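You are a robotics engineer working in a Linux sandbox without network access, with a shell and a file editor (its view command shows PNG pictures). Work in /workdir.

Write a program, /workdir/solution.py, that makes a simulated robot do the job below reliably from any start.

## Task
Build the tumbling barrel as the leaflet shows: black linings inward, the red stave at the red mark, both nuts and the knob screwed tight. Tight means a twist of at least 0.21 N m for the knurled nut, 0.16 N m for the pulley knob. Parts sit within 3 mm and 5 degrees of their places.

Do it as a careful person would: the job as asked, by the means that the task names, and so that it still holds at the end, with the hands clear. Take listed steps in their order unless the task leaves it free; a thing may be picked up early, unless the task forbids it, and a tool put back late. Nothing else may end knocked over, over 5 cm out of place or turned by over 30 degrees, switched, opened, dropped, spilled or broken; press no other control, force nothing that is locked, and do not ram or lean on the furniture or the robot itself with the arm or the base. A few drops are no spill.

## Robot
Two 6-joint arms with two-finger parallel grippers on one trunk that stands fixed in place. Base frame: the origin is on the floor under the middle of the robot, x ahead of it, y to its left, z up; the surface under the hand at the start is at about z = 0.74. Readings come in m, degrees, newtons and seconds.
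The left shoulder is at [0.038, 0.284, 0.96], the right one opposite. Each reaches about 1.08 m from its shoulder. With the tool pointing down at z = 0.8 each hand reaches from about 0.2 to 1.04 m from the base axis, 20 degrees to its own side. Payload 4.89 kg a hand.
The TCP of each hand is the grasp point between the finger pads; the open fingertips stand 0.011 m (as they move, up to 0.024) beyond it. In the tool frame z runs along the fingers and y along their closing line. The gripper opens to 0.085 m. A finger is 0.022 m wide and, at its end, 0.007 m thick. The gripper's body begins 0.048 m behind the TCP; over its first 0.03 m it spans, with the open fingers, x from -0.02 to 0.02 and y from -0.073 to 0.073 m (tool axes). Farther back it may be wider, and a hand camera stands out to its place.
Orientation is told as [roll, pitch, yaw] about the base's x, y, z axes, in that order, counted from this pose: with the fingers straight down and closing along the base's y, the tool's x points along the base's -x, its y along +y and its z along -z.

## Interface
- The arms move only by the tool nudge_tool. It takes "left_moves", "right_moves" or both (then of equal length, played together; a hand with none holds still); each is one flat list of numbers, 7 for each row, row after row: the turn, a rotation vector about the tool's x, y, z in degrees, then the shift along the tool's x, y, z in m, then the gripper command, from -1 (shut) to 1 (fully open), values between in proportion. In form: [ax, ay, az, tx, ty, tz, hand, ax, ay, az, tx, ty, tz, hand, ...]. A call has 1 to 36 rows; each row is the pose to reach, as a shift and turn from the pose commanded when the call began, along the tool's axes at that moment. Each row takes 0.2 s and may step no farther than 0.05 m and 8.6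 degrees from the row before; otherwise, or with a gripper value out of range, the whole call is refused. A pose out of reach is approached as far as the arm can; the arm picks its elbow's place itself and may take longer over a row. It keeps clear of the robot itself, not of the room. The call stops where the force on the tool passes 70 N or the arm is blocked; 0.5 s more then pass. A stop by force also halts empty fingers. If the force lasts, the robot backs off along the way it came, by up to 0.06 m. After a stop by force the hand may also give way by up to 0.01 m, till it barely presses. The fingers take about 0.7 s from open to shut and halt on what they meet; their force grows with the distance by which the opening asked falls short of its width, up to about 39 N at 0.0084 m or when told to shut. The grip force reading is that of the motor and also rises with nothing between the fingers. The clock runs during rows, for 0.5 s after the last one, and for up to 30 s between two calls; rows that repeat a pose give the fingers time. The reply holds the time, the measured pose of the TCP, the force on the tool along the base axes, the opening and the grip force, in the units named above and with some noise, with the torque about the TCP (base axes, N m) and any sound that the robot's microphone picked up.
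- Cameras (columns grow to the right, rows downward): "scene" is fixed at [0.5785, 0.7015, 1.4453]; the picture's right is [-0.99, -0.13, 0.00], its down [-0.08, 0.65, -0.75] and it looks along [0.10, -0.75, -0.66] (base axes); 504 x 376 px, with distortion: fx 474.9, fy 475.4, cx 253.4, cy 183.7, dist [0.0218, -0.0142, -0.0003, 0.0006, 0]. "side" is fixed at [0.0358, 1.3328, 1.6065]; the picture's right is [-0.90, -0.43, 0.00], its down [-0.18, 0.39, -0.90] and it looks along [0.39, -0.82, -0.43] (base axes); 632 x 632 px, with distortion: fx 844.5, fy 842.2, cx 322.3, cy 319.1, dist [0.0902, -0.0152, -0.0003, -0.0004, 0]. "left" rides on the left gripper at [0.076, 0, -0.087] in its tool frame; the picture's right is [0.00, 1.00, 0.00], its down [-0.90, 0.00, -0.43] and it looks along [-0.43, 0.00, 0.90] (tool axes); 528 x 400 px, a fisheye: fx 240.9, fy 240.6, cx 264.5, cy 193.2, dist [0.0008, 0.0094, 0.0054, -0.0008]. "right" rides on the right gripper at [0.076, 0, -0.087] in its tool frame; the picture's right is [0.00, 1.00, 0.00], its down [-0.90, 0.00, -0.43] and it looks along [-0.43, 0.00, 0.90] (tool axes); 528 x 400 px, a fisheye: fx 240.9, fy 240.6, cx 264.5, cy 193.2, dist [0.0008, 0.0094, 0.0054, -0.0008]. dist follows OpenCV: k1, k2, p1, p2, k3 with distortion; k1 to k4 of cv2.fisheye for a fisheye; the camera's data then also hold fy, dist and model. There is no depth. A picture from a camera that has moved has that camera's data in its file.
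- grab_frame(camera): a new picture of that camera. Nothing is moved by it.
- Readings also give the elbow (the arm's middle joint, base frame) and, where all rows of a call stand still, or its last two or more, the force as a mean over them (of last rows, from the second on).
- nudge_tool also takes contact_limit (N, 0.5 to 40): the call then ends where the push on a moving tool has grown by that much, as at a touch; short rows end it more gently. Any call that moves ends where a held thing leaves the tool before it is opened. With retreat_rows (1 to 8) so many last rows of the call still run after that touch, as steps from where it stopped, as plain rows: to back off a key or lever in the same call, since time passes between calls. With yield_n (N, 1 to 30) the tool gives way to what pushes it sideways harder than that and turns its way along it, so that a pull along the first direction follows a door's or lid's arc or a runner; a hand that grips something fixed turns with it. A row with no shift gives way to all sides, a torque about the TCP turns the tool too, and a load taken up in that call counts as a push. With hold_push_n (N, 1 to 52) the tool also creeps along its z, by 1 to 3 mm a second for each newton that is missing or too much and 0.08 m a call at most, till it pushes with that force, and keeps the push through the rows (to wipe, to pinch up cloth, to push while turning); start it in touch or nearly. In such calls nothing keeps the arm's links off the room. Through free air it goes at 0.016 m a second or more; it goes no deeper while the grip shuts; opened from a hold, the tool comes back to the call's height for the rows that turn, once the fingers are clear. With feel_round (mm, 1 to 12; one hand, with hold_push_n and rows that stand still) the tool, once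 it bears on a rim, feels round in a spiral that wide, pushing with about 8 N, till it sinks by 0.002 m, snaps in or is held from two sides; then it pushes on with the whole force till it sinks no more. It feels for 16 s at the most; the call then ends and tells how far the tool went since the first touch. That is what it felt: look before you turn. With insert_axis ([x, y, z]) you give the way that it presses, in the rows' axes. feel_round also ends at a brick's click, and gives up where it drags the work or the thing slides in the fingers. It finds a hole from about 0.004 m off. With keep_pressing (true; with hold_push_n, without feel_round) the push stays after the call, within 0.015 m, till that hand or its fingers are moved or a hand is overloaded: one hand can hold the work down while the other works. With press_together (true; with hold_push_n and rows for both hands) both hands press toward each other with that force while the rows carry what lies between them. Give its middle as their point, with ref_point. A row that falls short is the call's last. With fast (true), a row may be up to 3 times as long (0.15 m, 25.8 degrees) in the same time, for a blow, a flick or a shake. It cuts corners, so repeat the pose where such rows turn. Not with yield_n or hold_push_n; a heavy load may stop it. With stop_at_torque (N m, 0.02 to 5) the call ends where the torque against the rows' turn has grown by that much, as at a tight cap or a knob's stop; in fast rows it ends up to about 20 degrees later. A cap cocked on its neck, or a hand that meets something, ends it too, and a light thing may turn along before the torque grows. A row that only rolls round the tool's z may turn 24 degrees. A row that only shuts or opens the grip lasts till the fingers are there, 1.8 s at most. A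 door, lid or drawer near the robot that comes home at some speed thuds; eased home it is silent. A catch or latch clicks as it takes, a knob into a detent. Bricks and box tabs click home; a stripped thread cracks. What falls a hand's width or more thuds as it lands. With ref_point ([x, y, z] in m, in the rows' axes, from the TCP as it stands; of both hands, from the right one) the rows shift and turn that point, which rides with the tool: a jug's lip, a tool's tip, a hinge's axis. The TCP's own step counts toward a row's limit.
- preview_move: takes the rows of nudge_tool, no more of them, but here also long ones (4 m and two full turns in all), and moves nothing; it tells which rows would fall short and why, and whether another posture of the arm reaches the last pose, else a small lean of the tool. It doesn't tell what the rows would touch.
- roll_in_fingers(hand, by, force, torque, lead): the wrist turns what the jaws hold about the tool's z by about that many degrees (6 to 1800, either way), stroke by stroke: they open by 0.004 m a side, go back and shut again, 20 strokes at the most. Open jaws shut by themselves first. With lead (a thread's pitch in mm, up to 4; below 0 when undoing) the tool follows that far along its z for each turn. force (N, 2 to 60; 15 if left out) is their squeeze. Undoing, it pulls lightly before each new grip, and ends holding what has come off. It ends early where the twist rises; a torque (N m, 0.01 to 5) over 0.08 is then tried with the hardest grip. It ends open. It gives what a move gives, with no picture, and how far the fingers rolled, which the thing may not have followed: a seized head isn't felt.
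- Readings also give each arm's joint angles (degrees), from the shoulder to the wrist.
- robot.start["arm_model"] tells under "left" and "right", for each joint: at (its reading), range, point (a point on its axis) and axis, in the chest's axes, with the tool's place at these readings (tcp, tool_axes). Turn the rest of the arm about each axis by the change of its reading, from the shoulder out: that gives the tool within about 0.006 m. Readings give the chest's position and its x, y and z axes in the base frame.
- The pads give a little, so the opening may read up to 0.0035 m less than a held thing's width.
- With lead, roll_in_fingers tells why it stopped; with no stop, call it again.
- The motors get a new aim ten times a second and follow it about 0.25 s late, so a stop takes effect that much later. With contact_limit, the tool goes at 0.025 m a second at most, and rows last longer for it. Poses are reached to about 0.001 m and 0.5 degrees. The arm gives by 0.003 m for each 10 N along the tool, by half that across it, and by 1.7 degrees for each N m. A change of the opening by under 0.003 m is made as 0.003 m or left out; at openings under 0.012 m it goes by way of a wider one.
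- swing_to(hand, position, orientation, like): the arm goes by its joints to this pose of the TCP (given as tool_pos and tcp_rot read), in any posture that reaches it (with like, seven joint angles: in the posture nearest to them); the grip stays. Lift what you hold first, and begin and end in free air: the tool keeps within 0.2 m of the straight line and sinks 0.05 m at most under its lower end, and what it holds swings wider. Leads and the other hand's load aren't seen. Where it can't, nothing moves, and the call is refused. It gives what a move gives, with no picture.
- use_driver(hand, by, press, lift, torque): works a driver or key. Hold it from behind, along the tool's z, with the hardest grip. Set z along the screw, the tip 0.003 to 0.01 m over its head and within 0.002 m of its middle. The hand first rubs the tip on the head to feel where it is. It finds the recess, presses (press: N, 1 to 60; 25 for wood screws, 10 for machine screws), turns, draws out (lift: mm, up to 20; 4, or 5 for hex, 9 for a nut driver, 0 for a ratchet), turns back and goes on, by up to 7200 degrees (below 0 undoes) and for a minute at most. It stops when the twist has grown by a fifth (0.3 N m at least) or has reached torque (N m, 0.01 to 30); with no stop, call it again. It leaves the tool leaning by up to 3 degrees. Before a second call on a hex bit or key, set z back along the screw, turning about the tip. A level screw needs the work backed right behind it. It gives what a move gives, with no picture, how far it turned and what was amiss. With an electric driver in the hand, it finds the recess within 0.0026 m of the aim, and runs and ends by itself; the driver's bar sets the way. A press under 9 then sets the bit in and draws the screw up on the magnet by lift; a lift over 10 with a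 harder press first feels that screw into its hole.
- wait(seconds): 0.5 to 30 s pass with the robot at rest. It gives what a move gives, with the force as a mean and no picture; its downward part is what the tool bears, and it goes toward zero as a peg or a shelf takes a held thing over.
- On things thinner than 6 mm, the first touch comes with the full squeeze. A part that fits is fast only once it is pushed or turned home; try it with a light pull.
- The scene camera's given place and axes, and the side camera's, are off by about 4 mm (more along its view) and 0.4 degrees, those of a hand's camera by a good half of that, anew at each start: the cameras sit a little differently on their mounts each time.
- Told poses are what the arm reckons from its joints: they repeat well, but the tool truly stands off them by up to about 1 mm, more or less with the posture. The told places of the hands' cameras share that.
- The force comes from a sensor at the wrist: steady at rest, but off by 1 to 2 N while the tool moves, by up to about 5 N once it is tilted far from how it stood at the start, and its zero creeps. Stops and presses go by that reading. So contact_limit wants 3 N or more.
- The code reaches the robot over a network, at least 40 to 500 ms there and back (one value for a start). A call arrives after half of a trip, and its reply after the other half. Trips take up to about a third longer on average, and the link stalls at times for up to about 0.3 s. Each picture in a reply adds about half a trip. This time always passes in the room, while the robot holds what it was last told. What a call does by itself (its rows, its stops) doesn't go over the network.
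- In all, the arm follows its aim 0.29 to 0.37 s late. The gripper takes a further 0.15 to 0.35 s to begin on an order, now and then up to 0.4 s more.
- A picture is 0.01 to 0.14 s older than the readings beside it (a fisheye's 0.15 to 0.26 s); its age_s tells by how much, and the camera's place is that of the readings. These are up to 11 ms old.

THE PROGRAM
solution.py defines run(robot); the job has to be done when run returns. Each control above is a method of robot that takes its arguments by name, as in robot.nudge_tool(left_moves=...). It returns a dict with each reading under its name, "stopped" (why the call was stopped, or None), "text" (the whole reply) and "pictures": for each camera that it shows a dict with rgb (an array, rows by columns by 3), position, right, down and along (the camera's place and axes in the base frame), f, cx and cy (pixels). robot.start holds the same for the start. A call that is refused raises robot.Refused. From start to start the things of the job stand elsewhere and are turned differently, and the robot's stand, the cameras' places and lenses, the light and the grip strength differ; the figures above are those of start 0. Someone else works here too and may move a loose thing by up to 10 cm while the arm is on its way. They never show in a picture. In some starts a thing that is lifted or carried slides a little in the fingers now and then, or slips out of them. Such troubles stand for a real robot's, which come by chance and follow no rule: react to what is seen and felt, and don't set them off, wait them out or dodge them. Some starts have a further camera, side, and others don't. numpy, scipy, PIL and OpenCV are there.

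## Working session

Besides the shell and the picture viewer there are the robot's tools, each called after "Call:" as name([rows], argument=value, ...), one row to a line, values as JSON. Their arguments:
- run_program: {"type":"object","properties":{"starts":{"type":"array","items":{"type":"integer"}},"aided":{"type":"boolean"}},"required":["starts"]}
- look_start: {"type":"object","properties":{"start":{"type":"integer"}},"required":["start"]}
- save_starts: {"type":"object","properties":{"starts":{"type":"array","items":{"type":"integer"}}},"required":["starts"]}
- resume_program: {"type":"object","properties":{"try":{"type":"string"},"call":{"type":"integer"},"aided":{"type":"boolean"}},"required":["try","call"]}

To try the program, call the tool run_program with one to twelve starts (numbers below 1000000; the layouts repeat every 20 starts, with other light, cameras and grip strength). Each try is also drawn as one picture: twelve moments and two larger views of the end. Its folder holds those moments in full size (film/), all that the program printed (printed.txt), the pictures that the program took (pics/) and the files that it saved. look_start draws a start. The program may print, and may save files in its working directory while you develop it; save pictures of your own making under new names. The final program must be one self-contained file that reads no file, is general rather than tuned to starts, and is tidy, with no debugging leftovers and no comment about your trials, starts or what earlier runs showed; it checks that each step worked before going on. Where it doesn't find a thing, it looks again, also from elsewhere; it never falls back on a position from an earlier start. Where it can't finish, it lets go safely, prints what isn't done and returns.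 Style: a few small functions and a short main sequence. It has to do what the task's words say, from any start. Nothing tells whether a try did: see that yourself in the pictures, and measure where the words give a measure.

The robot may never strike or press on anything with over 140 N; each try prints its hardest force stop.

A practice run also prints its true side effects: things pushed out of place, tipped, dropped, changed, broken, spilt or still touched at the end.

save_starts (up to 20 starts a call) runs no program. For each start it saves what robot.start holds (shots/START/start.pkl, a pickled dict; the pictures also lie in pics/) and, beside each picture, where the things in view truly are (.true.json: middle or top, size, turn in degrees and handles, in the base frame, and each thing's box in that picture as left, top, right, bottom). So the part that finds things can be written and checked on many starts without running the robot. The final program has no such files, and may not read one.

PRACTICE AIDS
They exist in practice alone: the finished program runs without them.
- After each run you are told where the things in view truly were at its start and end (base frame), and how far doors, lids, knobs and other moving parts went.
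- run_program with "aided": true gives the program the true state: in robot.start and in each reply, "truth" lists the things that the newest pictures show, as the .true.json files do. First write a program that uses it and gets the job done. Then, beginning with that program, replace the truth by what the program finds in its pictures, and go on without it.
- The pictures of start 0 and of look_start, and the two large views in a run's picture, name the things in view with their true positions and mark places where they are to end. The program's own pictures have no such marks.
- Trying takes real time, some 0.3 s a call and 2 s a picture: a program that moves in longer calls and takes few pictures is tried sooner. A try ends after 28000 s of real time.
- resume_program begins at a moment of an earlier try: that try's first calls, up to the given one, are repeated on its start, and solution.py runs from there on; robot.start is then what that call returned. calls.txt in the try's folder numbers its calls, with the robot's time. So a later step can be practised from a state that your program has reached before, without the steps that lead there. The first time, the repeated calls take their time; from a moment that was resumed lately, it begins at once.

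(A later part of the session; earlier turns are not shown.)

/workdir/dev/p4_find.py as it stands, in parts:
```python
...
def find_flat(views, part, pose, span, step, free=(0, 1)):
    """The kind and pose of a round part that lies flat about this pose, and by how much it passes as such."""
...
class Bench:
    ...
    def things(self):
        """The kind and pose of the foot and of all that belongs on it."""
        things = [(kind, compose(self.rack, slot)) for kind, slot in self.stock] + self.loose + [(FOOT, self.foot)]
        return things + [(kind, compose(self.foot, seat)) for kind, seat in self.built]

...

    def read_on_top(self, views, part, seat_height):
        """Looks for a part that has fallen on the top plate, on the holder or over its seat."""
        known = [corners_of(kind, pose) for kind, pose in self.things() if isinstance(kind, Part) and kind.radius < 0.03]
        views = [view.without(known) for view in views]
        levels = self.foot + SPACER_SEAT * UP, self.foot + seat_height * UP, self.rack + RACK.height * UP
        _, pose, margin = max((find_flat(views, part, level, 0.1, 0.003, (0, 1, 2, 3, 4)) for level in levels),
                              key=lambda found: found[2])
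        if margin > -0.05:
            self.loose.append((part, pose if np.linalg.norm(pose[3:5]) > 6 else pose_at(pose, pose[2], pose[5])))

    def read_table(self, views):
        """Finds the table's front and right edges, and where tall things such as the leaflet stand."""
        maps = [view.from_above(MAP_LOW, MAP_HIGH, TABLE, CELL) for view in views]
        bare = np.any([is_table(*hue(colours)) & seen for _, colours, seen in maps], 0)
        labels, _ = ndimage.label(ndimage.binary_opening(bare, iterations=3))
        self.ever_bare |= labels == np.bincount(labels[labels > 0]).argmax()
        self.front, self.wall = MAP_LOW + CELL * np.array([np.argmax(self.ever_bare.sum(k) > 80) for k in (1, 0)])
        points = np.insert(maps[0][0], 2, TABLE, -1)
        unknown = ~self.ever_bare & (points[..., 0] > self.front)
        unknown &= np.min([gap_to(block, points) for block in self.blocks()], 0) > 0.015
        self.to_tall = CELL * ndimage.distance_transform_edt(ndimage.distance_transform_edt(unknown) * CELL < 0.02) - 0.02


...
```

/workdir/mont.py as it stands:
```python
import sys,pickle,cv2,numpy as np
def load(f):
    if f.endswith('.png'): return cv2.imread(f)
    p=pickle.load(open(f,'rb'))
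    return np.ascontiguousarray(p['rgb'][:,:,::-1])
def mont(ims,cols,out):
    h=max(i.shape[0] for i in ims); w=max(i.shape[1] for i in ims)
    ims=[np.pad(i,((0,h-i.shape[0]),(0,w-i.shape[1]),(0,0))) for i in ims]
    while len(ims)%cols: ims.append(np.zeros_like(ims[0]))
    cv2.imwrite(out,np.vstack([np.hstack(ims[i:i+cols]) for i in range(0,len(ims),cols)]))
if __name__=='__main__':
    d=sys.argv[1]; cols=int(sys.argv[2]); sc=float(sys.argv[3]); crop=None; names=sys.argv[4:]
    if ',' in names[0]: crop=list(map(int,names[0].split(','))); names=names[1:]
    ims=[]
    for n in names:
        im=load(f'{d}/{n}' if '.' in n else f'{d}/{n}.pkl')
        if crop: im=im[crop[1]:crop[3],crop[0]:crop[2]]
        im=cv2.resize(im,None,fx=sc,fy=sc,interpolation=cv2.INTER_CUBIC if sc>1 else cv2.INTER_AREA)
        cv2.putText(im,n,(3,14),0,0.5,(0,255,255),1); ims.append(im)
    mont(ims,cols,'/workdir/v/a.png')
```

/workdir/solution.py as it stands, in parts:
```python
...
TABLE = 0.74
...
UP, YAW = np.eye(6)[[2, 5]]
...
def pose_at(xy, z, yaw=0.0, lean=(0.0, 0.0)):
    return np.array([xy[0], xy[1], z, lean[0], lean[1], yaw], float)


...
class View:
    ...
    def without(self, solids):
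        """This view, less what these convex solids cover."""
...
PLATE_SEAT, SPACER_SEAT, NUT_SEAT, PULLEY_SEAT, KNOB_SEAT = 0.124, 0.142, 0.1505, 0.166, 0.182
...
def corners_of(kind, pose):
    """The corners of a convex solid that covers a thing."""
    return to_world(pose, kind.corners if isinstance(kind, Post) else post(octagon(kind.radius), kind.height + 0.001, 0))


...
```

```bash
cd /workdir; cat dev/p5_hand.py
```

```text
# ---------------------------------------------------------------- picking up and putting down

def clearance(arm, bench, pose, opening, but):
    """How far the hand and wrist keep from the table and all but one thing on it; -1 if out of reach."""
    joints = arm.wrist(pose)
    if joints is None:
        return -1
    half, tip = opening / 2, fingertip(opening)
    fingers = [(x, side * (half + 0.006), tip - 0.008, 0.008) for x in (-0.005, 0.005) for side in (1, -1)]
    fingers += [(0, side * (half + 0.012), tip - 0.035, 0.018) for side in (1, -1)]
    body = [(0, y, -0.065, 0.024) for y in (-0.052, 0, 0.052)] + [(0, 0, z, 0.04) for z in (-0.11, -0.15, -0.19)]
    spheres = np.array(fingers + body + [(0.077, 0, -0.103, 0.03), (-0.04, 0, -0.105, 0.026)])
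    points = np.vstack([spheres[:, :3] @ tool_axes(pose).T + pose[:3], joints])
    room = np.minimum(bench.room(points, but), points[:, 2] - TABLE)
    room[:len(fingers)] = bench.room(points[:len(fingers)], but, 0 if but is None else but[2] - TABLE)
    return np.min(np.minimum(room, points[:, 1] - bench.wall) - [*spheres[:, 3], 0.06, 0.06, 0.06])


def best_of(arm, bench, poses, opening, but):
    """Of these tool poses, the one with room enough that twists the wrist least, and its clearance."""
    rated = [(pose, -1 if arm.wrist(backed(pose, 0.06)) is None else clearance(arm, bench, pose, opening, but))
             for pose in map(arm.easiest, poses)]
    return max(rated, key=lambda option: min(option[1], 0.02) - 2e-5 * abs(option[0][5] - arm.swing(option[0])))


def grasp_at(part, pose, yaw, lean):
    """The tool pose that has the part between the pads, with the fingertips just over its shoulder."""
    tip = fingertip(part.width)
    pad = turn([0, lean, 0]) @ [0.011 * lean / 45, 0, 0.005 - tip]
    height = part.shoulder + 0.0015 + np.abs(heading(lean)) @ [tip, 0.011]
    return compose(pose + yaw * YAW, pose_at((-pad[0], 0), height, 0, (0, lean)))


def plan_grasp(arm, bench, part, pose):
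    """A grasp from straight above, or a leaning one where reach or room ask for it."""
    options = []
    for lean in (0, 15, 25, 35):
        yaws = (-90, 90) if part is PLATE and not lean else range(0, 360, 10)
        poses = [grasp_at(part, pose, yaw, side) for yaw in yaws for side in {lean, -lean}]
        options.append(best_of(arm, bench, poses, part.width + 0.022, pose))
        if options[-1][1] > 0.006:
            break
    grasp, room = max(options, key=lambda option: option[1])
    if room < -0.003:
        raise Trouble(f"there is no room to take the {part.name}")
    return grasp


def sight(view, part, pose):
    """The kind and exact pose of a part that was seen near this pose."""
    if part is PLATE:
        seen, match = search([view], part.edges, pose, range(-10, 11, 5), 0.012, 0.002)
        if match > 0.35:
            return part, seen
    else:
        kind, seen, margin = find_flat([view], part, pose, 0.02, 0.002)
        if margin > 0:
            return kind, seen
        seen, score = find_lying([view], part, pose, 0.021, 0.0015)
        if score > 0.7:
            return on_its_rim(part), seen
    raise Trouble(f"the {part.name} is no longer where it was")


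def close_on(arm, kind, grasp, pose):
    """Goes down to the grasp, grips the thing that stands at this pose and lifts it a little."""
    arm.go(backed(grasp, 0.045 if isinstance(kind, Post) else 0.03))
    if arm.feel(grasp, step=0.005, limit=8):
        raise Trouble(f"something is in the way to the {kind.name}")
    if abs(arm.grip(0) - kind.width) > 0.003:
        raise Trouble(f"the fingers missed the {kind.name}")
    held = compose(inverse(arm.pose), pose)
    arm.load = kind, held * [1, 0, 1, 0, 1, 1]
    arm.go(grasp + 0.025 * UP, step=0.01)


def pick_fallen(arm, bench, kind, pose):
    """Takes a thing that does not stand right by its sides: at a lean, to turn it up, or else to lay it elsewhere."""
    is_post, options = isinstance(kind.raised, Post), []
    arm.opening = kind.width + 0.018
    for lean in (45, 30, 0) if is_post else (45, 0):
        for yaw in range(0, 360, max(kind.period, 15)):
            end = pose + yaw * YAW
            places = [compose(end, pose_at((x, 0), 0)) for x in ((0.015, 0.035, -0.005) if is_post else (lean / 7000,))]
            grasp, room = best_of(arm, bench, [grasp_at(kind, place, 0, lean) for place in places], arm.opening, pose)
            options.append((room, lean, grasp, end))
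        if max(option[0] for option in options) > 0.002:
            break
    room, lean, grasp, end = max(options, key=lambda option: option[0])
    if room < -0.008:
        raise Trouble(f"there is no room to take the {kind.name}")
    arm.travel(backed(grasp, 0.06))
    if lean:
        kind, end = kind.raised, compose(end, pose_at((-kind.raised.height / 2, 0), kind.height / 2, 0, (0, 90)))
    close_on(arm, kind, grasp, end)


def pick_up(arm, bench, part, pose):
    """Takes the loose part that was seen at this pose."""
    bench.tried.append(pose)
    grasp = plan_grasp(arm, bench, part, pose)
    bench.loose = [item for item in bench.loose if item[1] is not pose]
    arm.opening = part.width + 0.022
    arm.travel(backed(grasp, 0.06))
    kind, seen = sight(look(arm), part, pose)
    if kind is part:
        close_on(arm, part, grasp + pose_at(seen - pose, 0), seen)
    else:
        pick_fallen(arm, bench, kind, seen)


def tool_at(arm, pose):
    """The tool pose that has the held thing at this pose."""
    return compose(pose, inverse(arm.load[1]))


def carry(arm, bench, goal):
    """Takes the held thing to this tool pose, no higher than is needed, so that it cannot fall far."""
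    kind, held = arm.load

    def at(pose, height):
        return arm.within_reach(pose + (height - pose[2]) * UP)

    def is_clear(pose):
        corners = corners_of(kind, compose(pose, held))
        middle = corners.mean(0)
        ground = TABLE + bench.ground(middle, apart(corners, middle).max() + 0.015)
        return corners[:, 2].min() > ground + 0.015 and clearance(arm, bench, pose, kind.width, None) > 0.008

    change = goal - arm.aim
    shares = np.linspace(0, 1, 3 + int(np.linalg.norm(change[:2]) / 0.02 + np.linalg.norm(change[3:]) / 10))
    way = arm.aim + change * np.minimum(1, np.outer(shares, (1, 1, 1, 2, 2, 2)))
    swings = np.array([arm.swing(pose) for pose in way])
    way[:, 5] += swings - swings[0] - (swings[-1] - swings[0]) * np.minimum(1, 2 * shares)
    heights = [next((z for z in np.arange(0.79, 1.03, 0.015) if is_clear(at(pose, z))), 1.03) for pose in way]
    arm.go(*map(at, way, ndimage.maximum_filter1d(heights, 3)), goal, step=0.025)


def let_go(arm, spread=0.014):
    arm.grip(arm.width + spread)
    arm.load = None
    arm.go(arm.within_reach(backed(arm.aim, 0.05)))


def free_spot(arm, bench, radius, near, avoid=()):
    """The nearest bare place with room to work at."""
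    steps = np.arange(-0.4, 0.41, 0.01)
    points = np.stack(np.meshgrid(near[0] + steps, near[1] + steps, [TABLE]), -1).reshape(-1, 3)
    room = np.min([bench.room(points)] + [gap_to(block, points) for block in avoid], 0) - radius
    good = (points[:, 0] > bench.front + radius + 0.025) & (points[:, 1] > bench.wall + 0.21)
    good &= (apart(points, arm.base) > 0.36) & (apart(points, arm.base) < 0.84) & (arm.inward * points[:, 1] < 0.35)
    return points[np.argmax(np.minimum(room, 0.07) - 0.02 * apart(points, near) - ~good)]


def set_aside(arm, bench, avoid=()):
    """Puts the held thing down at a free place; if it has yet to be turned up, with room for that."""
    kind, held = arm.load
    parts = [part for part in bench.wanted if part.name == kind.name][:1]
    spot = free_spot(arm, bench, kind.radius if parts and not kind.raised else 0.06, arm.aim, avoid)
    places = [pose_at(spot, TABLE, yaw) for yaw in range(0, 360, 15)]
    if kind.raised:
        rooms = [best_of(arm, bench, [grasp_at(kind, place, 0, 45)], kind.width + 0.018, None)[1] for place in places]
        places = [place for place, room in zip(places, rooms) if room >= min(0.005, max(rooms))]
    target, _ = best_of(arm, bench, [tool_at(arm, place) for place in places], kind.width + 0.014, None)
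    carry(arm, bench, target + 0.025 * UP)
    arm.settle()
    arm.feel(target - 0.006 * UP, limit=4)
    bench.last_held = pose_at(spot, TABLE, compose(arm.pose, held)[5])
    bench.loose += [(part, bench.last_held) for part in parts]
    let_go(arm)


def fetch(arm, bench, part):
    """Gets a part upright into the upright hand. One that had to be taken otherwise is first put down anew."""
    pose = place_of(arm, bench, part)
    for _ in range(6):
        pick_up(arm, bench, part, pose)
        if arm.load[0] is part and np.linalg.norm(arm.aim[3:5]) < 5:
            return
        set_aside(arm, bench)
        pose = bench.last_held
    raise Trouble(f"the {part.name} cannot be taken from above")


def top_grasp(arm, bench, kind, pose, seat):
    """The tool pose that takes a post by its top, from a side that suits its seat in the foot."""
    grips = [pose_at((0, 0), kind.height - 0.011, side) for side in (-90, 90)]
    goals = [arm.easiest(compose(compose(bench.foot, seat), grip)) for grip in grips]
    poses = [compose(pose, grip) for grip, goal in zip(grips, goals) if abs(goal[5] - arm.swing(goal)) < 125 or kind is BAR]
    arm.opening = kind.width + 0.016
    return best_of(arm, bench, poses, arm.opening, pose)[0]


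def draw_post(arm, bench, seat):
    """Takes the next stave or bar from its slot."""
    kind, slot = bench.stock[0]
    pose = compose(bench.rack, slot)
    grasp = top_grasp(arm, bench, kind, pose, seat)
    arm.travel(arm.within_reach(grasp + 0.073 * UP), 0.96)
    rack, match = fit([look(arm)], bench.rack_edges(), bench.rack)
    if match < 0.25 or apart(rack, bench.rack) > 0.003:
        raise Trouble("the stave holder is no longer where it was")
    bench.stock, bench.stray, bench.last_held = bench.stock[1:], kind, pose
    close_on(arm, kind, grasp, pose)


def retake_post(arm, bench, seat):
    """Finds the post that was dropped or put aside and takes it by its top. A fallen one is stood up first."""
    kind, misses = bench.stray, 0
    for again in range(6):
        near = bench.last_held + pose_at(0.1 * (misses > 1) * heading(120 * misses), 0)
        pose = find_post(views_round(arm, near, again), bench, kind, near)
        if pose is None:
            misses += 1
            continue
        bench.last_held, misses = compose(pose, kind.height / 3 * UP), 0
        if np.linalg.norm(pose[3:5]) < 40:
            grasp = top_grasp(arm, bench, kind, pose, seat)
            arm.travel(arm.within_reach(backed(grasp, 0.06)))
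            return close_on(arm, kind, grasp, pose)
        pick_fallen(arm, bench, *on_its_side(kind, pose))
        set_aside(arm, bench)
        bench.last_held = compose(bench.last_held, pose_at((-0.01, 0), 0))
    raise Trouble(f"the {kind.name} is not to be seen standing")


def route(arm, bench, start, goal):
    """A level way for a post that keeps off tall things, the table's edge and the limit of the arm's reach."""
    steps = np.arange(-90, 91) * 0.005
    points = np.stack(np.meshgrid(goal[0] + steps, goal[1] + steps, [TABLE], indexing="ij"), -1)[:, :, 0]
    room = np.minimum(bench.room(points, over=FOOT_TOP), bench.room(points, over=np.inf) - 0.05)
    price = np.exp((0.047 - room) / 0.004) + 100 * np.maximum(bench.front + 0.09 - points[..., 0], 0)
    price = np.pad((price + 1e4 * (apart(points, arm.base) > 0.895))[1:-1, 1:-1], 1, constant_values=np.inf)
    cost, lengths = np.where(apart(points, goal) < 0.001, 0, np.inf), np.hypot(*np.mgrid[-1:2, -1:2])
    for _ in range(200):
        cost = np.minimum(cost, ndimage.grey_erosion(cost, structure=-lengths) + price)
    cells = [np.array(np.unravel_index(apart(points, start).argmin(), cost.shape))]
    while cost[tuple(cells[-1])] > 0:
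        i, j = cells[-1] - 1
        cells.append(cells[-1] - 1 + np.unravel_index((cost[i:i + 3, j:j + 3] + lengths + 1e9 * (lengths == 0)).argmin(), (3, 3)))
    places = ndimage.uniform_filter1d(points[tuple(np.transpose(cells))][:, :2], 3, axis=0, mode="nearest")
    return np.vstack([start[:2], places[2:-2:2], goal[:2]])


def carry_post(arm, bench, goal):
    """Takes the held post to this pose, low down, so that it cannot fall far. Returns the last view.

    Before the post passes over anything higher, it is checked how it sits in the fingers.
    """
    kind, start = arm.load[0], compose(arm.aim, arm.load[1])
    places = route(arm, bench, start, goal)
    way = np.linspace(pose_at(start, goal[2], start[5]), goal, len(places))
    way[:, :2] = places
    stops = sorted({0, *np.flatnonzero(np.diff(bench.ground(places, kind.radius + 0.003)) > 0.004), len(way) - 1})
    for first, last in zip([0] + stops, stops):
        if arm.feel(*[tool_at(arm, pose) for pose in way[first:last + 1]], step=0.015):
            raise Trouble(f"something is in the way of the {kind.name}")
        view = look(arm)
        arm.load = kind, arm.load[1] + slide_of_post(view) * UP
        if arm.load[1][2] + kind.height < -0.013:
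            raise Trouble(f"the {kind.name} has slid too far in the fingers")
    return view


# ---------------------------------------------------------------- fitting and screwing

def tool_for(arm, bench, seat, roll=0):
    """The tool pose that brings the held thing to its seat in the barrel, with the wrist near this roll."""
    poses = [arm.easiest(tool_at(arm, compose(bench.foot, seat + yaw * YAW))) for yaw in range(0, 360, arm.load[0].period)]
    return min(poses, key=lambda pose: abs(pose[5] - arm.swing(pose) - roll))


def line_up(arm, bench, seat, height, roll=0):
    """Carries the held thing over its seat and makes sure of the barrel's place. Returns the tool pose at the seat."""
    target = tool_for(arm, bench, seat, roll)
    carry(arm, bench, arm.within_reach(target + (height - target[2]) * UP))
    view = look(arm)
    if bench.attempt < 3 and has_slid(view):
        raise Trouble(f"the {arm.load[0].name} has slid in the fingers")
    if arm.load[0] is not PLATE and barrel_has_moved(bench, view):
        measure_barrel(arm, bench)
        target = tool_for(arm, bench, seat, roll)
        arm.travel(arm.within_reach(target + (height - target[2]) * UP), height)
    return target


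def press_home(arm, target, slack=0.002):
    """Lowers the held thing until it rests at the target; where it catches on a rim, feels for the way in."""
    kind = arm.load[0]
    for spiral in (0, 0, 0, 3, 6):
        if spiral:
            arm.play([arm.aim] * 3, hold_push_n=8, feel_round=spiral)
        arm.feel(arm.aim + (target[2] - 0.004 - arm.aim[2]) * UP)
        if abs(arm.width - kind.width) > 0.003:
            break
        if arm.pose[2] < target[2] + slack:
            return
    raise Trouble(f"the {kind.name} does not go home")


def roll_down(arm, part, by, step, **options):
    """Turns the gripped part clockwise and follows its thread; takes a new grip first if the wrist is at its end.

    Returns how far the hand turned and whether the twist stopped it.
    """
    if arm.aim[5] - min(by, 54) < arm.swing(arm.aim) - 155:
        arm.grip(part.width + 0.009)
        arm.go(arm.aim + (arm.swing(arm.aim) + 155 - arm.aim[5]) * YAW, roll=23.5)
        arm.settle()
        if abs(arm.grip(0) - part.width) > 0.003:
            raise Trouble(f"the fingers missed the {part.name}")
    start = arm.aim
    by = min(by, start[5] - arm.swing(start) + 155)
    stopped = arm.play(arm.rows_to(start - by * (YAW + PITCH / 360 * UP), roll=step), **options)
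    return start[5] - arm.aim[5], "torque" in (stopped or "")


def run_down(arm, part):
    """Gives the part the five turns for which it runs free, or fewer if it resists."""
    left, stops = 5 * 360, 0
    while left > 1 and stops < 3:
        turned, stopped = roll_down(arm, part, left, 23.5, stop_at_torque=0.15)
        left, stops = left - turned, stops + stopped


def tighten(arm, part, twist, beyond=0):
    """Turns the part on until it resists with this twist, then by up to so many degrees more, as long as it yields."""
    for _ in range(60):
        if roll_down(arm, part, 54, 3, stop_at_torque=twist)[1] or arm.twist > twist:
            break
    else:
        raise Trouble(f"the {part.name} does not get tight")
    for _ in range(beyond // 6):
        roll_down(arm, part, 6, 6)
        if arm.twist > 1.4 * twist:
            break
```

```bash
cd /workdir; cat dev/p6_steps.py; cat dev/e15.py; cat dev/e13.py; cat f43.py; cat lg.sh turns.sh; ls runs | tail -20
```

```text
# ---------------------------------------------------------------- the steps

def bring_foot_near(left, right, bench):
    """Slides the foot to where both hands can work over it, if it stands too far away."""
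    def reach(places):
        return np.maximum(apart(places, left.base), apart(places, right.base))

    measure_barrel(right, bench, calibrate=True)
    while reach(bench.foot) > 0.795:
        steps = np.arange(-0.2, 0.2, 0.005)
        goals = bench.foot[:3] + np.stack(np.meshgrid(steps, steps, [0.0]), -1).reshape(-1, 3)
        goals = goals[(reach(goals) < 0.785) & (goals[:, 0] > bench.front + 0.105)]
        ways = np.linspace(bench.foot[:3], goals, 6)[1:]
        large = [block for block in bench.blocks(bench.foot) if block.radius > 0.09 or any(block.half)]
        room = np.min([gap_to(block, ways) for block in large], (0, 1)) - 0.1
        crowd = sum(apart(ways, pose).min(0) < 0.15 for part, pose in bench.loose if part is not PLATE)
        best = np.argmax(10 * np.minimum(room, 0.03) - apart(goals, bench.foot) - 0.03 * crowd)
        in_the_way = [item for item in bench.loose if item[0] is not PLATE and apart(ways[:, best], item[1]).min() < 0.15]
        for part, pose in in_the_way:
            pick_up(right, bench, part, pose)
            set_aside(right, bench, [Block(pose_at(place, TABLE), 0.1, 0.1) for place in ways[:, best]])
        if in_the_way:
            measure_barrel(right, bench)
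        slide_foot(right, bench, goals[best])
        measure_barrel(right, bench, calibrate=True)


def slide_foot(arm, bench, goal):
    """Slides the foot over the table, with one finger in its groove and one on its rim."""
    grips = [compose(bench.foot, pose_at(0.085 * heading(angle), 0.0465, angle + side))
             for angle in (-112.5, -67.5, 67.5, 112.5) for side in (-90, 90)]
    shift = pose_at(goal[:2] - bench.foot[:2], 0)
    ahead = [grip for grip in grips if (grip - bench.foot) @ shift > 0]
    grip, room = best_of(arm, bench, ahead, 0.037, bench.foot)
    arm.opening = 0.037
    arm.travel(grip + 0.03 * UP)
    if barrel_has_moved(bench, look(arm)) or arm.feel(grip, step=0.004, limit=8) or abs(arm.grip(0) - 0.0305) > 0.003:
        raise Trouble("the fingers missed the foot's rim")
    arm.go(grip + shift, step=0.01)
    bench.foot = bench.foot + shift
    let_go(arm, 0.0065)


def set_post(arm, bench, kind, seat):
    """Moves a bar or stave from the holder to its seat. A stave comes in from outside, between its neighbours."""
    (draw_post if bench.stray is None else retake_post)(arm, bench, seat)
    # The way in leans away from the nearer rod.
    way_in = bench.foot[5] + seat[5] + 180 + 11 * np.sign(seat[0] * seat[1])
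    outside = pose_at((0.045 if kind is STAVE else 0.02) * heading(way_in), 0)
    over = (FOOT_TOP - GROOVE_FLOOR + 0.008) * UP
    goal = compose(tool_for(arm, bench, seat), arm.load[1])
    if barrel_has_moved(bench, carry_post(arm, bench, goal + over + outside)):
        raise Trouble("the barrel is no longer where it was")
    target = tool_at(arm, goal)
    if arm.feel(target + over + outside, target + over, step=0.005):
        raise Trouble(f"something is in the way of the {kind.name}")
    arm.settle()
    press_home(arm, target, 0.008)
    bench.built.append((kind, seat))
    bench.stray = None
    let_go(arm, 0.01)


def put_on(arm, bench, part, seat):
    """Fetches a part and lowers it over the rods or the shaft. A nut or knob is run down most of its thread."""
    mouth = SHAFT_TOP if part is PULLEY or part is KNOB else ROD_TOP
    thread = THREAD * (part is NUT or part is KNOB)
    if part is PLATE:
        measure_barrel(arm, bench)
    elif bench.attempt:
        bench.read_on_top(measure_barrel(arm, bench), part, seat[2] + thread)
    fetch(arm, bench, part)
    target = line_up(arm, bench, seat, 1.0, 150 * (thread > 0))
    arm.go(target + (mouth + 0.006 - seat[2]) * UP)
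    arm.settle()
    press_home(arm, target + thread * UP)
    arm.load = None
    bench.wanted.remove(part)
    bench.built.append((part, seat))
    if thread:
        run_down(arm, part)
    let_go(arm)


def screw_home(arm, bench, part, seat, twist, beyond):
    """Takes hold of a nut or knob on its thread and tightens it."""
    for _ in range(2):
        grasp = grasp_at(part, compose(bench.foot, seat), 0, 0)
        grasp[5] = arm.swing(grasp) + 155
        arm.opening = part.width + 0.014
        arm.travel(arm.within_reach(grasp + 0.08 * UP), 0.99)
        if not barrel_has_moved(bench, look(arm)):
            break
        measure_barrel(arm, bench)
    arm.go(grasp + 0.03 * UP)
    arm.settle()
    if arm.feel(grasp, step=0.005, limit=8) or abs(arm.grip(0) - part.width) > 0.003:
        raise Trouble(f"the fingers missed the {part.name}")
    tighten(arm, part, twist, beyond)
    let_go(arm)


def turn_to_posts(left, right, bench):
    park(right)
    left.opening = 0.085
    measure_barrel(left, bench, calibrate=True)
    measure_rack(left, bench)
    read_staves(left, bench)


def plan(left, right, bench):
    """The job as a list of steps: what each is called, the arm that does it, the seat that it fills and the call."""
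    def fit_part(part, seat):
        return f"the {part.name}", right, seat, lambda: put_on(right, bench, part, seat)

    def fit_post(kind, seat):
        return f"a {kind.name}", left, seat, lambda: set_post(left, bench, kind, seat)

    def turn_tight(part, seat, twist, beyond=0):
        return f"tightening the {part.name}", right, None, lambda: screw_home(right, bench, part, seat, twist, beyond)

    rods = (-ROD_SPAN, ROD_SPAN)
    nuts, knob = [pose_at((x, 0), NUT_SEAT) for x in rods], pose_at((0, 0), KNOB_SEAT)
    return [
        ("finding the parts", right, None, lambda: survey(left, right, bench)),
        ("bringing the foot within reach", right, None, lambda: bring_foot_near(left, right, bench)),
        ("finding the staves", left, None, lambda: turn_to_posts(left, right, bench)),
        *[fit_post(BAR, pose_at((x, 0), GROOVE_FLOOR, 90)) for x in (-SOCKET_SPAN, SOCKET_SPAN)],
        *[fit_post(STAVE, pose_at(STAVE_RING * heading(a), GROOVE_FLOOR, a + 180)) for a in MARK + 45 * np.arange(8)],
        ("clearing the left hand", left, None, lambda: park(left)),
        fit_part(PLATE, pose_at((0, 0), PLATE_SEAT)),
        *[fit_part(SPACER, pose_at((x, 0), SPACER_SEAT)) for x in rods],
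        *[fit_part(NUT, seat) for seat in nuts],
        # By turns, since a nut that is tight on one side alone tips the top plate.
        *[turn_tight(NUT, seat, 0.11) for seat in nuts],
        *[turn_tight(NUT, seat, 0.245, 60) for seat in nuts + nuts[:1]],
        fit_part(PULLEY, pose_at((0, 0), PULLEY_SEAT)),
        fit_part(KNOB, knob),
        *[turn_tight(KNOB, knob, 0.2, 30)] * 2,
        ("clearing the right hand", right, None, lambda: park(right))]


def get_clear(arm, bench):
    """Lifts the hand clear after a step that went wrong, and puts aside anything that it still holds."""
    load, arm.load = arm.load, None
    arm.play([arm.aim] * 3)
    if load is not None:
        bench.last_held = compose(arm.pose, load[1])
        arm.load = load if abs(arm.width - load[0].width) < 0.004 else None
    if arm.load is None and arm.opening < arm.width + 0.003 and arm.width > 0.003:
        arm.grip(arm.width + 0.012)
    arm.play(arm.rows_to(arm.within_reach(arm.aim + 0.03 * UP), step=0.01))
    if arm.load is not None:
        set_aside(arm, bench)
    arm.go(arm.within_reach(arm.aim + (1.05 - arm.aim[2]) * UP))


def recover(arm, bench):
    """Gets the hand clear and looks at things anew."""
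    get_clear(arm, bench)
    arm.opening = 0.085
    measure_barrel(arm, bench)
    if arm.side == "right":
        look_over(arm, bench)
    elif bench.stock:
        measure_rack(arm, bench)


def carry_out(step, bench):
    """Does a step, trying again where it goes wrong. Returns whether it is done."""
    name, arm, seat, action = step
    for bench.attempt in range(7):
        try:
            if bench.attempt and bench.foot is not None:
                recover(arm, bench)
            if not bench.has(seat):
                action()
            return True
        except (Trouble, ValueError, arm.robot.Refused) as trouble:
            print(f"Trouble with {name}: {trouble}.")
    return False


def give_up(arm, bench):
    """Puts down what the hand holds and takes it out of the way."""
    for action in (lambda: get_clear(arm, bench), lambda: park(arm)):
        try:
            action()
        except (Trouble, arm.robot.Refused) as trouble:
            print(f"Trouble with clearing the hand: {trouble}.")


def run(robot):
    left, right, bench = Arm(robot, "left"), Arm(robot, "right"), Bench()
    steps = plan(left, right, bench)
    for index, step in enumerate(steps):
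        if not carry_out(step, bench):
            give_up(step[1], bench)
            print(f"Not done: {', '.join(name for name, *_ in steps[index:])}.")
            return
    print("The barrel is built.")
# lay or drop parts wrongly, then let the program go on
rng=np.random.default_rng()
_put_on=put_on
def put_on(arm,bench,part,seat):
    mode=MODES.get(D.index)
    if not mode or bench.attempt: return _put_on(arm,bench,part,seat)
    if mode=='drop':
        fetch(arm,bench,part)
        target=tool_for(arm,bench,seat,150*(part.name in('nut','knob')))
        way=[]; arm.go=lambda *p,**k: way.extend(arm.rows_to(*p,**k))
        carry(arm,bench,arm.within_reach(target+(1-target[2])*UP)); del arm.go
        high=[i for i,p in enumerate(way) if apart(p,bench.foot)<0.11]; i=max(5,rng.choice(high))
        arm.go(*way[:i-3]); arm.load=None; arm.opening=arm.width+0.004
        arm.play((way[i-3:i+2]+[way[-1]]*3)[:5]); log('DROP',part.name,mm(way[i-1]))
    else:
        fetch(arm,bench,part); kind=part._replace(raised=on_its_rim(part)); arm.load=kind,arm.load[1]; set_aside(arm,bench); pose=bench.loose.pop()[1]
        pick_fallen(arm,bench,kind,pose); set_aside(arm,bench); pose=bench.loose.pop()[1]
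        if mode=='flip': pick_fallen(arm,bench,on_its_rim(part),pose); set_aside(arm,bench)
    raise Trouble('test '+mode)
_cp=carry_post
rng=np.random.default_rng()
def carry_post(arm,bench,goal):
    if D.index not in DROPS or bench.attempt: return _cp(arm,bench,goal)
    kind=arm.load[0]; start=compose(arm.aim,arm.load[1])
    P=route(arm,bench,start,goal); n=rng.integers(3,len(P))
    way=np.linspace(pose_at(start,goal[2]+.006,start[5]),goal+.006*UP,len(P)); way[:,:2]=P
    arm.go(*[tool_at(arm,p) for p in way[:n]])
    if rng.random()<PFALL: arm.go(compose(arm.aim,pose_at((0,0),0,0,(rng.choice([-9,9]),rng.uniform(-5,5)))))
    load,arm.load=arm.load,None; arm.grip(0.04); arm.load=load
    log('DROP',kind.name,mm(arm.pose)); raise Trouble('test drop')
_fp=find_post
def find_post(views,bench,kind,near):
    p=_fp(views,bench,kind,near); c=near[:3] if p is None else to_world(p,[0,0,kind.height/2])
    T=[t for t in D.truth or [] if kind.name in t['name'] and 'holder' not in t['name']]
    if T:
        t=min(T,key=lambda t:np.linalg.norm(t['centre']-c)); print(' ',D.index,'found' if p is not None else 'NOT FOUND',kind.name,np.round(t['centre'],3),'err',((c-t['centre'])*1000).round(1),'tilt',t['tilt'])
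    return p
# read_on_top on stored measure_barrel view triples
from off import *
import off,time
_f=off.find_flat; L=[]
def ff(*a):
    r=_f(*a); L.append(r); return r
off.find_flat=ff
for a in sys.argv[1:]:
    run,n=a.split(':'); R=records(run); n=int(n); assert R[n]['who']=='measure_barrel'
    V=[revive(R[k])[0] for k in range(n,n+3)]; b=revive(R[n+2])[1]; b.loose=[x for x in b.loose if x[1][2]<0.75]
    for part,seat in ((NUT,NUT_SEAT+THREAD),(SPACER,SPACER_SEAT),(PULLEY,PULLEY_SEAT),(KNOB,KNOB_SEAT+THREAD)):
        if not any(k is part for k in b.wanted): continue
        L.clear(); b.read_on_top(V,part,seat); print(a,part.name,' '.join('%.2f'%r[2] for r in L),mm(max(L,key=lambda r:r[2])[1]))
#!/bin/bash
# lg.sh run first_step last_step
awk -v a=$2 -v b=$3 '/STEP/{s=$4} s>=a&&s<=b' /workdir/runs/$1/log.txt | grep -v "changed by as much" | sed 's/  */ /g;s/-0\.0\b/0/g;s/\b0\.0\b/0/g' | cut -c1-${4:-140}
#!/bin/bash
/workdir/lg.sh $1 $2 $3 | grep -v -E "plan_grasp|close_on|look|KEY" | awk '/turn yaw/{printf "%s/%s ", $5,$9; next} /twist/{printf "(%s) ",$4; next} /grip/{printf "g%s ",$4; next} {print}' | cut -c1-${4:-700}
027_start16
027_start17
028_start0
028_start10
028_start15
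028_start19
028_start3
028_start4
028_start7
028_start9
029_start11
029_start14
030_start20
030_start21
030_start22
030_start23
030_start24
030_start25
031_start25
032_start25
```

```bash
cd /workdir; cat off.py f39.py f36.py f41.py
```

```text
"""offline access to saved views"""
import pickle,glob,sys,os,numpy as np,cv2
from mont import mont
np.set_printoptions(suppress=True,precision=4,linewidth=170)
src=''.join(open(f).read() for f in sorted(glob.glob('/workdir/dev/p[0-9]_*.py')))
exec(compile(src,'sol','exec'),globals())
class FA:
    def __init__(s,err=None,tint=None,side='left'): s.camera_error=np.zeros(6) if err is None else np.array(err,float); s.tint=tint; s.side=side
def start_view(i,side,arm=None):
    s=pickle.load(open(f'/workdir/shots/{i}/start.pkl','rb')); a=arm or FA(side=side)
    a.pose=pose_at(s[side+'_tool_pos'],s[side+'_tool_pos'][2]); a.width=0.085
    return View(a,s['pictures'][side])
def load_view(f,arm=None):
    p=pickle.load(open(f if f.endswith('.pkl') else f+'.pkl','rb'))
    if 'pictures' in p:
        p=list(p['pictures'].values())[0]; C=np.stack([p['right'],p['down'],p['along']],1); R=C@CAMERA_AXES.T; p['tool']=(p['position']-R@CAMERA_PLACE,R)
    if arm is None: arm=FA(p['err'],p['tint'],p['side'])
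    arm.pose=p['pose'] if 'pose' in p else pose_of(p['tool'][0],p['tool'][1]@TOOL_DOWN)
    arm.width=p.get('width',p.get('reading',{}).get(arm.side+'_grip_width',0.085))
    return View(arm,p)
def overlay(v,model,pose,sc=4,pad=12,size=None,dots=True):
    im=np.ascontiguousarray(v.lens['rgb'][:,:,::-1]).copy(); im[~v.clear]=im[~v.clear]*0.8+(40,0,40)
    rows,px,ac,ct=find_edges(v,model,pose,1.5,v.arm.camera_error)
    uv=v.project(to_world(pose,model[:,:3]))
    lo=np.clip(uv.min(0)-pad,0,[520,390]).astype(int); hi=np.clip(uv.max(0)+pad,10,[528,400]).astype(int)
    if size: sc=size/max(hi-lo)
    im=cv2.resize(im[lo[1]:hi[1],lo[0]:hi[0]],None,fx=sc,fy=sc,interpolation=cv2.INTER_CUBIC)
    if dots:
      for r,q,a,c in zip(rows,px,ac,ct):
        ok=abs((uv[r]-q)@a)<0.7 and c>0.012
        cv2.circle(im,tuple(((uv[r]-lo+0.5)*sc*8).astype(int)),10,(0,255,0) if ok else (0,0,255),-1,cv2.LINE_AA,3)
    return im
def groups(views,parts,pose):
    """mean outward miss of each edge group in mm"""
    out=[]
    for m in parts:
        d=[];cs=[]
        for v in views:
            rows,px,ac,ct=find_edges(v,m,pose,2,v.arm.camera_error)
            P=to_world(pose,m[rows,:3]); n=np.cross(m[rows,3:6],[0,0,1])@spin(pose).T
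            k=np.sum((v.project(P+1e-3*n)-v.project(P))*ac,1)
            d+=list((np.sum((px-v.project(P))*ac,1)/k)[ct>0.012]); cs+=list(ct)
        out.append('%.2f±%.2f(c%.2f)'%(np.median(d),np.median(np.abs(d-np.median(d))),np.median(cs)) if d else '-')
    return ' '.join(out)
def back(v,px,z):
    r=least_squares(lambda p:v.project(np.array([p[0],p[1],z]))-px,v.camera()[0][:2]+0.01); return r.x
KINDS={k.name:k for k in (FOOT,PLATE,RACK,SPACER,NUT,PULLEY,KNOB,STAVE,BAR)}
def thaw(x):
    if isinstance(x,tuple) and len(x)==2 and isinstance(x[0],str) and x[0]=='KIND': return KINDS[x[1]]
    if isinstance(x,(list,tuple)): return type(x)(thaw(y) for y in x)
    if isinstance(x,dict): return {k:thaw(v) for k,v in x.items()}
    return x
def records(run): return pickle.load(open(glob.glob(f'/workdir/runs/{run}*/dev.pkl')[0],'rb'))['views']
def revive(r):
    a=FA(r['err'],r['tint'],r['side']); a.pose=r['pose']; a.width=r['width']; a.load=thaw(r['load'])
    v=View(a,dict(r['lens'],rgb=cv2.imdecode(np.frombuffer(r['png'],np.uint8),1)))
    b=Bench(); b.__dict__.update(thaw(r['bench'])); return v,b
def true_of(r,name,near):
    T=[t for t in r['truth'] or [] if name in t['name'] and 'holder' not in t['name']]
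    return min(T,key=lambda t:apart(t['centre'],near)) if T else None
def label(im,s): cv2.putText(im,str(s),(3,14),0,0.5,(0,255,255),1); return im
def mm(p): return '[%.1f %.1f %.1f|%.1f %.1f %.1f]'%(*(np.asarray(p[:3])*1000),*p[3:6])
_records=records
def records(run):
    """with the right camera's first calibration throughout (the later one was spoilt in run 019)"""
    R=_records(run)
    if run.startswith('019') or run.startswith('018'):
        good=next((r['err'] for r in R if r['side']=='right' and r['err'].any()),None)
        for r in R:
            if r['side']=='right' and r['err'].any(): r['err']=good
    return R
def truth_off(r,v):
    kind,held=v.arm.load
    hh={'top plate':.072,'knob':.02}.get(kind.name,kind.height)
    c=to_world(compose(v.pose,held),[0,0,hh/2]); t=true_of(r,{'pulley':'belt'}.get(kind.name,kind.name),c)
    off=((t['centre']-c)@spin(v.pose))*1000 if t else np.full(3,np.nan)
    if np.abs(off).max()>10: off[:]=np.nan
    return off
RUNS=sorted(os.path.basename(os.path.dirname(f)) for f in glob.glob('/workdir/runs/*/dev.pkl') if os.path.basename(os.path.dirname(f))>='018')
from off import *
def crop(v,c,h=45,size=300):
    im=np.ascontiguousarray(v.lens['rgb'][:,:,::-1]); c=v.project(np.array(c)); sc=size/2/h
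    return cv2.warpAffine(im,np.array([[sc,0,size/2-sc*c[0]],[0,sc,size/2-sc*c[1]]]),(size,size),flags=cv2.INTER_CUBIC)
def bright(im,g=2.2): return np.uint8(255*(im/255.)**(1/g))
if __name__=='__main__':
  ims=[]
  R=records('030_start23')
  for n in (99,100,108,117,126,109,118,127):
    v,b=revive(R[n]); c=v.pose[:3]-[0,0,0.07 if R[n]['who']=='pick_up' else 0.012]; ims.append(label(bright(crop(v,c,50),1.6),n))
  R=records('030_start22')
  for n in (75,76,84,92,93,101,102):
    v,b=revive(R[n]); c=v.pose[:3]-[0,0,0.07 if R[n]['who']=='pick_up' else 0.012]; ims.append(label(crop(v,c,80),n))
  mont(ims,5,'v/a.png')
from off import *
import time
_fit=fit; FITS=[]
import off
def fit2(*a,**k):
    r=_fit(*a,**k); FITS.append(r); return r
off.fit=fit2
def sets(runs):
    for run in runs:
        R=[r for r in records(run) if r['who']=='views_round']
        for i in range(0,len(R)-4,5): yield run,R[i:i+5]
def draw(v,kind,pose,size=300):
    im=np.ascontiguousarray(v.lens['rgb'][:,:,::-1]).copy(); uv=v.project(to_world(pose,kind.corners)); c=uv.mean(0); h=max(np.ptp(uv,axis=0).max()*.7,40)
    sc=size/2/h; M=np.array([[sc,0,size/2-sc*c[0]],[0,sc,size/2-sc*c[1]]]); im=cv2.warpAffine(im,M,(size,size),flags=cv2.INTER_CUBIC)
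    for j,p in enumerate(uv): cv2.circle(im,tuple((p*sc+M[:,2]).astype(int)),2,(0,255,0) if kind.corners[j,2]<0.05 else (255,0,255),-1)
    return im
if __name__=='__main__':
    ims=[]
    for run,S in sets(sys.argv[1:]):
        V=[revive(r)[0] for r in S]; b=revive(S[0])[1]; kind,near=b.stray,b.last_held
        t=time.time(); b.__dict__.update({k:v for k,v in pickle.load(open(f'runs/{run}/dev.pkl','rb'))['states'][3]['bench'].items() if k=='to_tall'}); FITS.clear(); P=find_post(V,b,kind,near); F=sorted(FITS,key=lambda f:-f[1]) or [(near,0)]; pose,s=F[0]; pose=pose if P is None else P; c=to_world(pose,[0,0,kind.height/2])
        T=[x for r in S for x in r['truth'] or [] if kind.name in x['name'] and 'holder' not in x['name']]; T=min(T,key=lambda x:np.linalg.norm(x['centre']-c))
        print(run,S[0]['n'],kind.name,'score %.2f'%s,'err',((c-T['centre'])*1000).round(1),'tilt %.1f'%np.linalg.norm(pose[3:5]),T['tilt'],'up %.2f'%spin(pose)[2,0],'%.0fs'%(time.time()-t),len(F),['%.2f@%d'%(m,1000*apart(to_world(p,[0,0,kind.height/2]),c)) for p,m in F[1:4]])
        ims+=[label(draw(V[j],kind,pose,200),run[4:]+' %d'%S[j]['n']) for j in (2,)]
    mont(ims,8,'v/a.png')
# sight on all stored pick_up views
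from off import *
out={}
for run in sys.argv[1:]:
  R=records(run)
  for r in R:
    if r['who']!='pick_up': continue
    v,b=revive(r)
    c=compose(v.pose,-0.06*UP); part=None
    for k in (SPACER,NUT,PULLEY,KNOB):
        if abs(r['width']-k.width-0.022)<0.0015: part=k
    if part is None: continue
    tip=compose(c,-(fingertip(part.width)-0.005)*UP); pose=pose_at(tip,TABLE)
    kind,p,s=find_flat([v],part,pose,.02,.002); sh=coloured_share([v],part,to_world(p,rims(part)))
    t='%.2f+%.2f'%(s-sh,sh)+('U' if kind.raised else '')
    if s<1.45: t+=' L%.2f(%s:%d)'%(find_lying([v],part,pose,.021,.0015)[1],run,r['n'])
    out.setdefault(part.name,[]).append((s,t))
for k,x in out.items(): print(k,len(x),', '.join(t for s,t in sorted(x)[:14]))
```

```bash
cd /workdir; python3 - <<'E'
s=open('dev/p4_find.py').read()
old=s[s.index('    def read_on_top'):s.index('    def read_table')]
new='''    def read_on_top(self, views, part, seat_height):
        """Looks for a part that has fallen on the top plate or over its seat."""
        known = [corners_of(kind, pose) for kind, pose in self.things() if isinstance(kind, Part) and kind.radius < 0.03]
        views = [view.without(known) for view in views]
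        _, pose, margin = max((find_flat(views, part, self.foot + height * UP, 0.1, 0.003, (0, 1, 2, 3, 4))
                               for height in (SPACER_SEAT, seat_height)), key=lambda found: found[2])
        if margin > 0 and pose[2] > TABLE + PLATE_SEAT:
            self.loose.append((part, pose if np.linalg.norm(pose[3:5]) > 6 else pose_at(pose, pose[2], pose[5])))

'''
open('dev/p4_find.py','w').write(s.replace(old,new))
E
python3 f43.py 032_start25:41 032_start25:31 030_start23:101 030_start23:80
./mk.sh 030_start25 15; (cat dev/e15.py; echo "MODES={15:'rim',16:'drop',17:'drop',18:'rim',24:'rim',25:'flip'}") >> solution.py
```

```text
032_start25:41 nut 0.18 0.18 [579.6 -16.3 885.4|1.0 -6.4 267.2]
032_start25:41 pulley -0.19 -0.20 [608.9 6.9 888.0|13.4 3.6 267.9]
032_start25:41 knob -0.14 -0.10 [701.2 50.4 944.0|-30.6 7.1 267.2]
032_start25:31 nut -0.09 -0.17 [609.7 -0.8 889.1|-9.0 -4.1 266.9]
032_start25:31 spacer -0.15 -0.15 [627.8 15.6 873.5|49.3 -50.5 266.9]
032_start25:31 pulley -0.22 -0.33 [610.0 2.4 887.2|-1.9 -0.6 261.0]
032_start25:31 knob -0.15 -0.12 [696.4 65.0 930.8|6.0 31.5 266.9]
030_start23:101 knob -0.15 -0.15 [717.4 74.5 879.9|-0.5 -27.0 278.2]
030_start23:80 nut -0.08 -0.15 [722.1 1.5 881.3|24.2 10.4 278.2]
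030_start23:80 pulley -0.08 -0.31 [716.4 -0.5 890.3|-1.4 21.1 368.1]
030_start23:80 knob -0.15 -0.17 [722.9 0.7 884.9|21.1 9.2 278.2]
RESUME=("030_start25",15)
STOP_AFTER=99
call 339
```

Call:
resume_program(try="030_start25", call=339, aided=true)

```text
start 25: the program ran to its end; ended at 2757 s after 981 calls; force stops 0; side effects: none; picture: runs/033_start25/film.png
truly, at the start (base frame, m): barrel foot middle [0.607, 0.003, 0.824], turned -93.0 degrees; barrel stave middle [0.563, 0.249, 0.806], turned 113.0 degrees; barrel stave middle [0.609, 0.269, 0.806], turned 113.0 degrees; barrel stave middle [0.655, 0.289, 0.806], turned 113.0 degrees; barrel stave middle [0.701, 0.308, 0.806], turned 113.0 degrees; red hatch stave middle [0.595, 0.176, 0.806], turned 113.0 degrees; barrel stave middle [0.641, 0.195, 0.806], turned 113.0 degrees; barrel stave middle [0.687, 0.215, 0.806], turned 113.0 degrees; barrel stave middle [0.733, 0.235, 0.806], turned 113.0 degrees; lifter bar middle [0.57, 0.323, 0.8], turned -67.0 degrees; lifter bar middle [0.643, 0.354, 0.8], turned -67.0 degrees; barrel top plate middle [0.669, -0.254, 0.776], turned -110.0 degrees; nylon spacer middle [0.768, 0.085, 0.744], turned -141.0 degrees; nylon spacer middle [0.407, 0.027, 0.744], turned -179.0 degrees; belt pulley middle [0.559, -0.456, 0.748], turned 29.0 degrees; knurled nut middle [0.462, -0.158, 0.746], turned -72.0 degrees
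truly, at the end (base frame, m): barrel foot middle [0.607, 0.003, 0.824], turned -94.0 degrees; barrel stave middle [0.636, 0.058, 0.812], turned -26.0 degrees; barrel stave middle [0.586, 0.061, 0.812], turned 19.0 degrees; barrel stave middle [0.55, 0.03, 0.812], turned 64.0 degrees; red hatch stave middle [0.548, -0.018, 0.812], turned 109.0 degrees; barrel stave middle [0.58, -0.054, 0.812], turned 154.0 degrees; barrel stave middle [0.628, -0.057, 0.812], turned -161.0 degrees; barrel stave middle [0.667, 0.023, 0.812], turned -71.0 degrees; barrel top plate middle [0.607, 0.005, 0.904], turned -94.0 degrees; nylon spacer middle [0.602, -0.082, 0.896], turned -11.0 degrees; nylon spacer middle [0.612, 0.088, 0.885], turned 145.0 degrees; belt pulley middle [0.565, -0.38, 0.768], turned -90.0 degrees; knurled nut middle [0.613, 0.088, 0.896], turned -162.0 degrees; knurled nut middle [0.602, -0.081, 0.907], turned -126.0 degrees; pulley knob middle [0.648, -0.508, 0.75], turned -98.0 degrees; short post middle [0.48, 0.525, 0.769], turned -90.0 degrees
Trouble with the spacer: the fingers missed the spacer.
Trouble with the spacer: test drop.
Trouble with the nut: test drop.
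Trouble with the nut: test rim.
Trouble with the pulley: the right arm cannot reach [  0.359  -0.269   0.812  -0.209 -45.001   0.134].
Trouble with the pulley: there is no room to take the pulley.
Trouble with the pulley: the fingers missed the pulley.
Trouble with the pulley: the pulley is no longer where it was.
Trouble with the pulley: there is no room to take the pulley.
Trouble with the pulley: the fingers missed the pulley.
Trouble with the pulley: the pulley is no longer where it was.
Not done: the pulley, the knob, tightening the knob, tightening the knob, clearing the right hand.
calls 1320 t 2757.2 views 133
```

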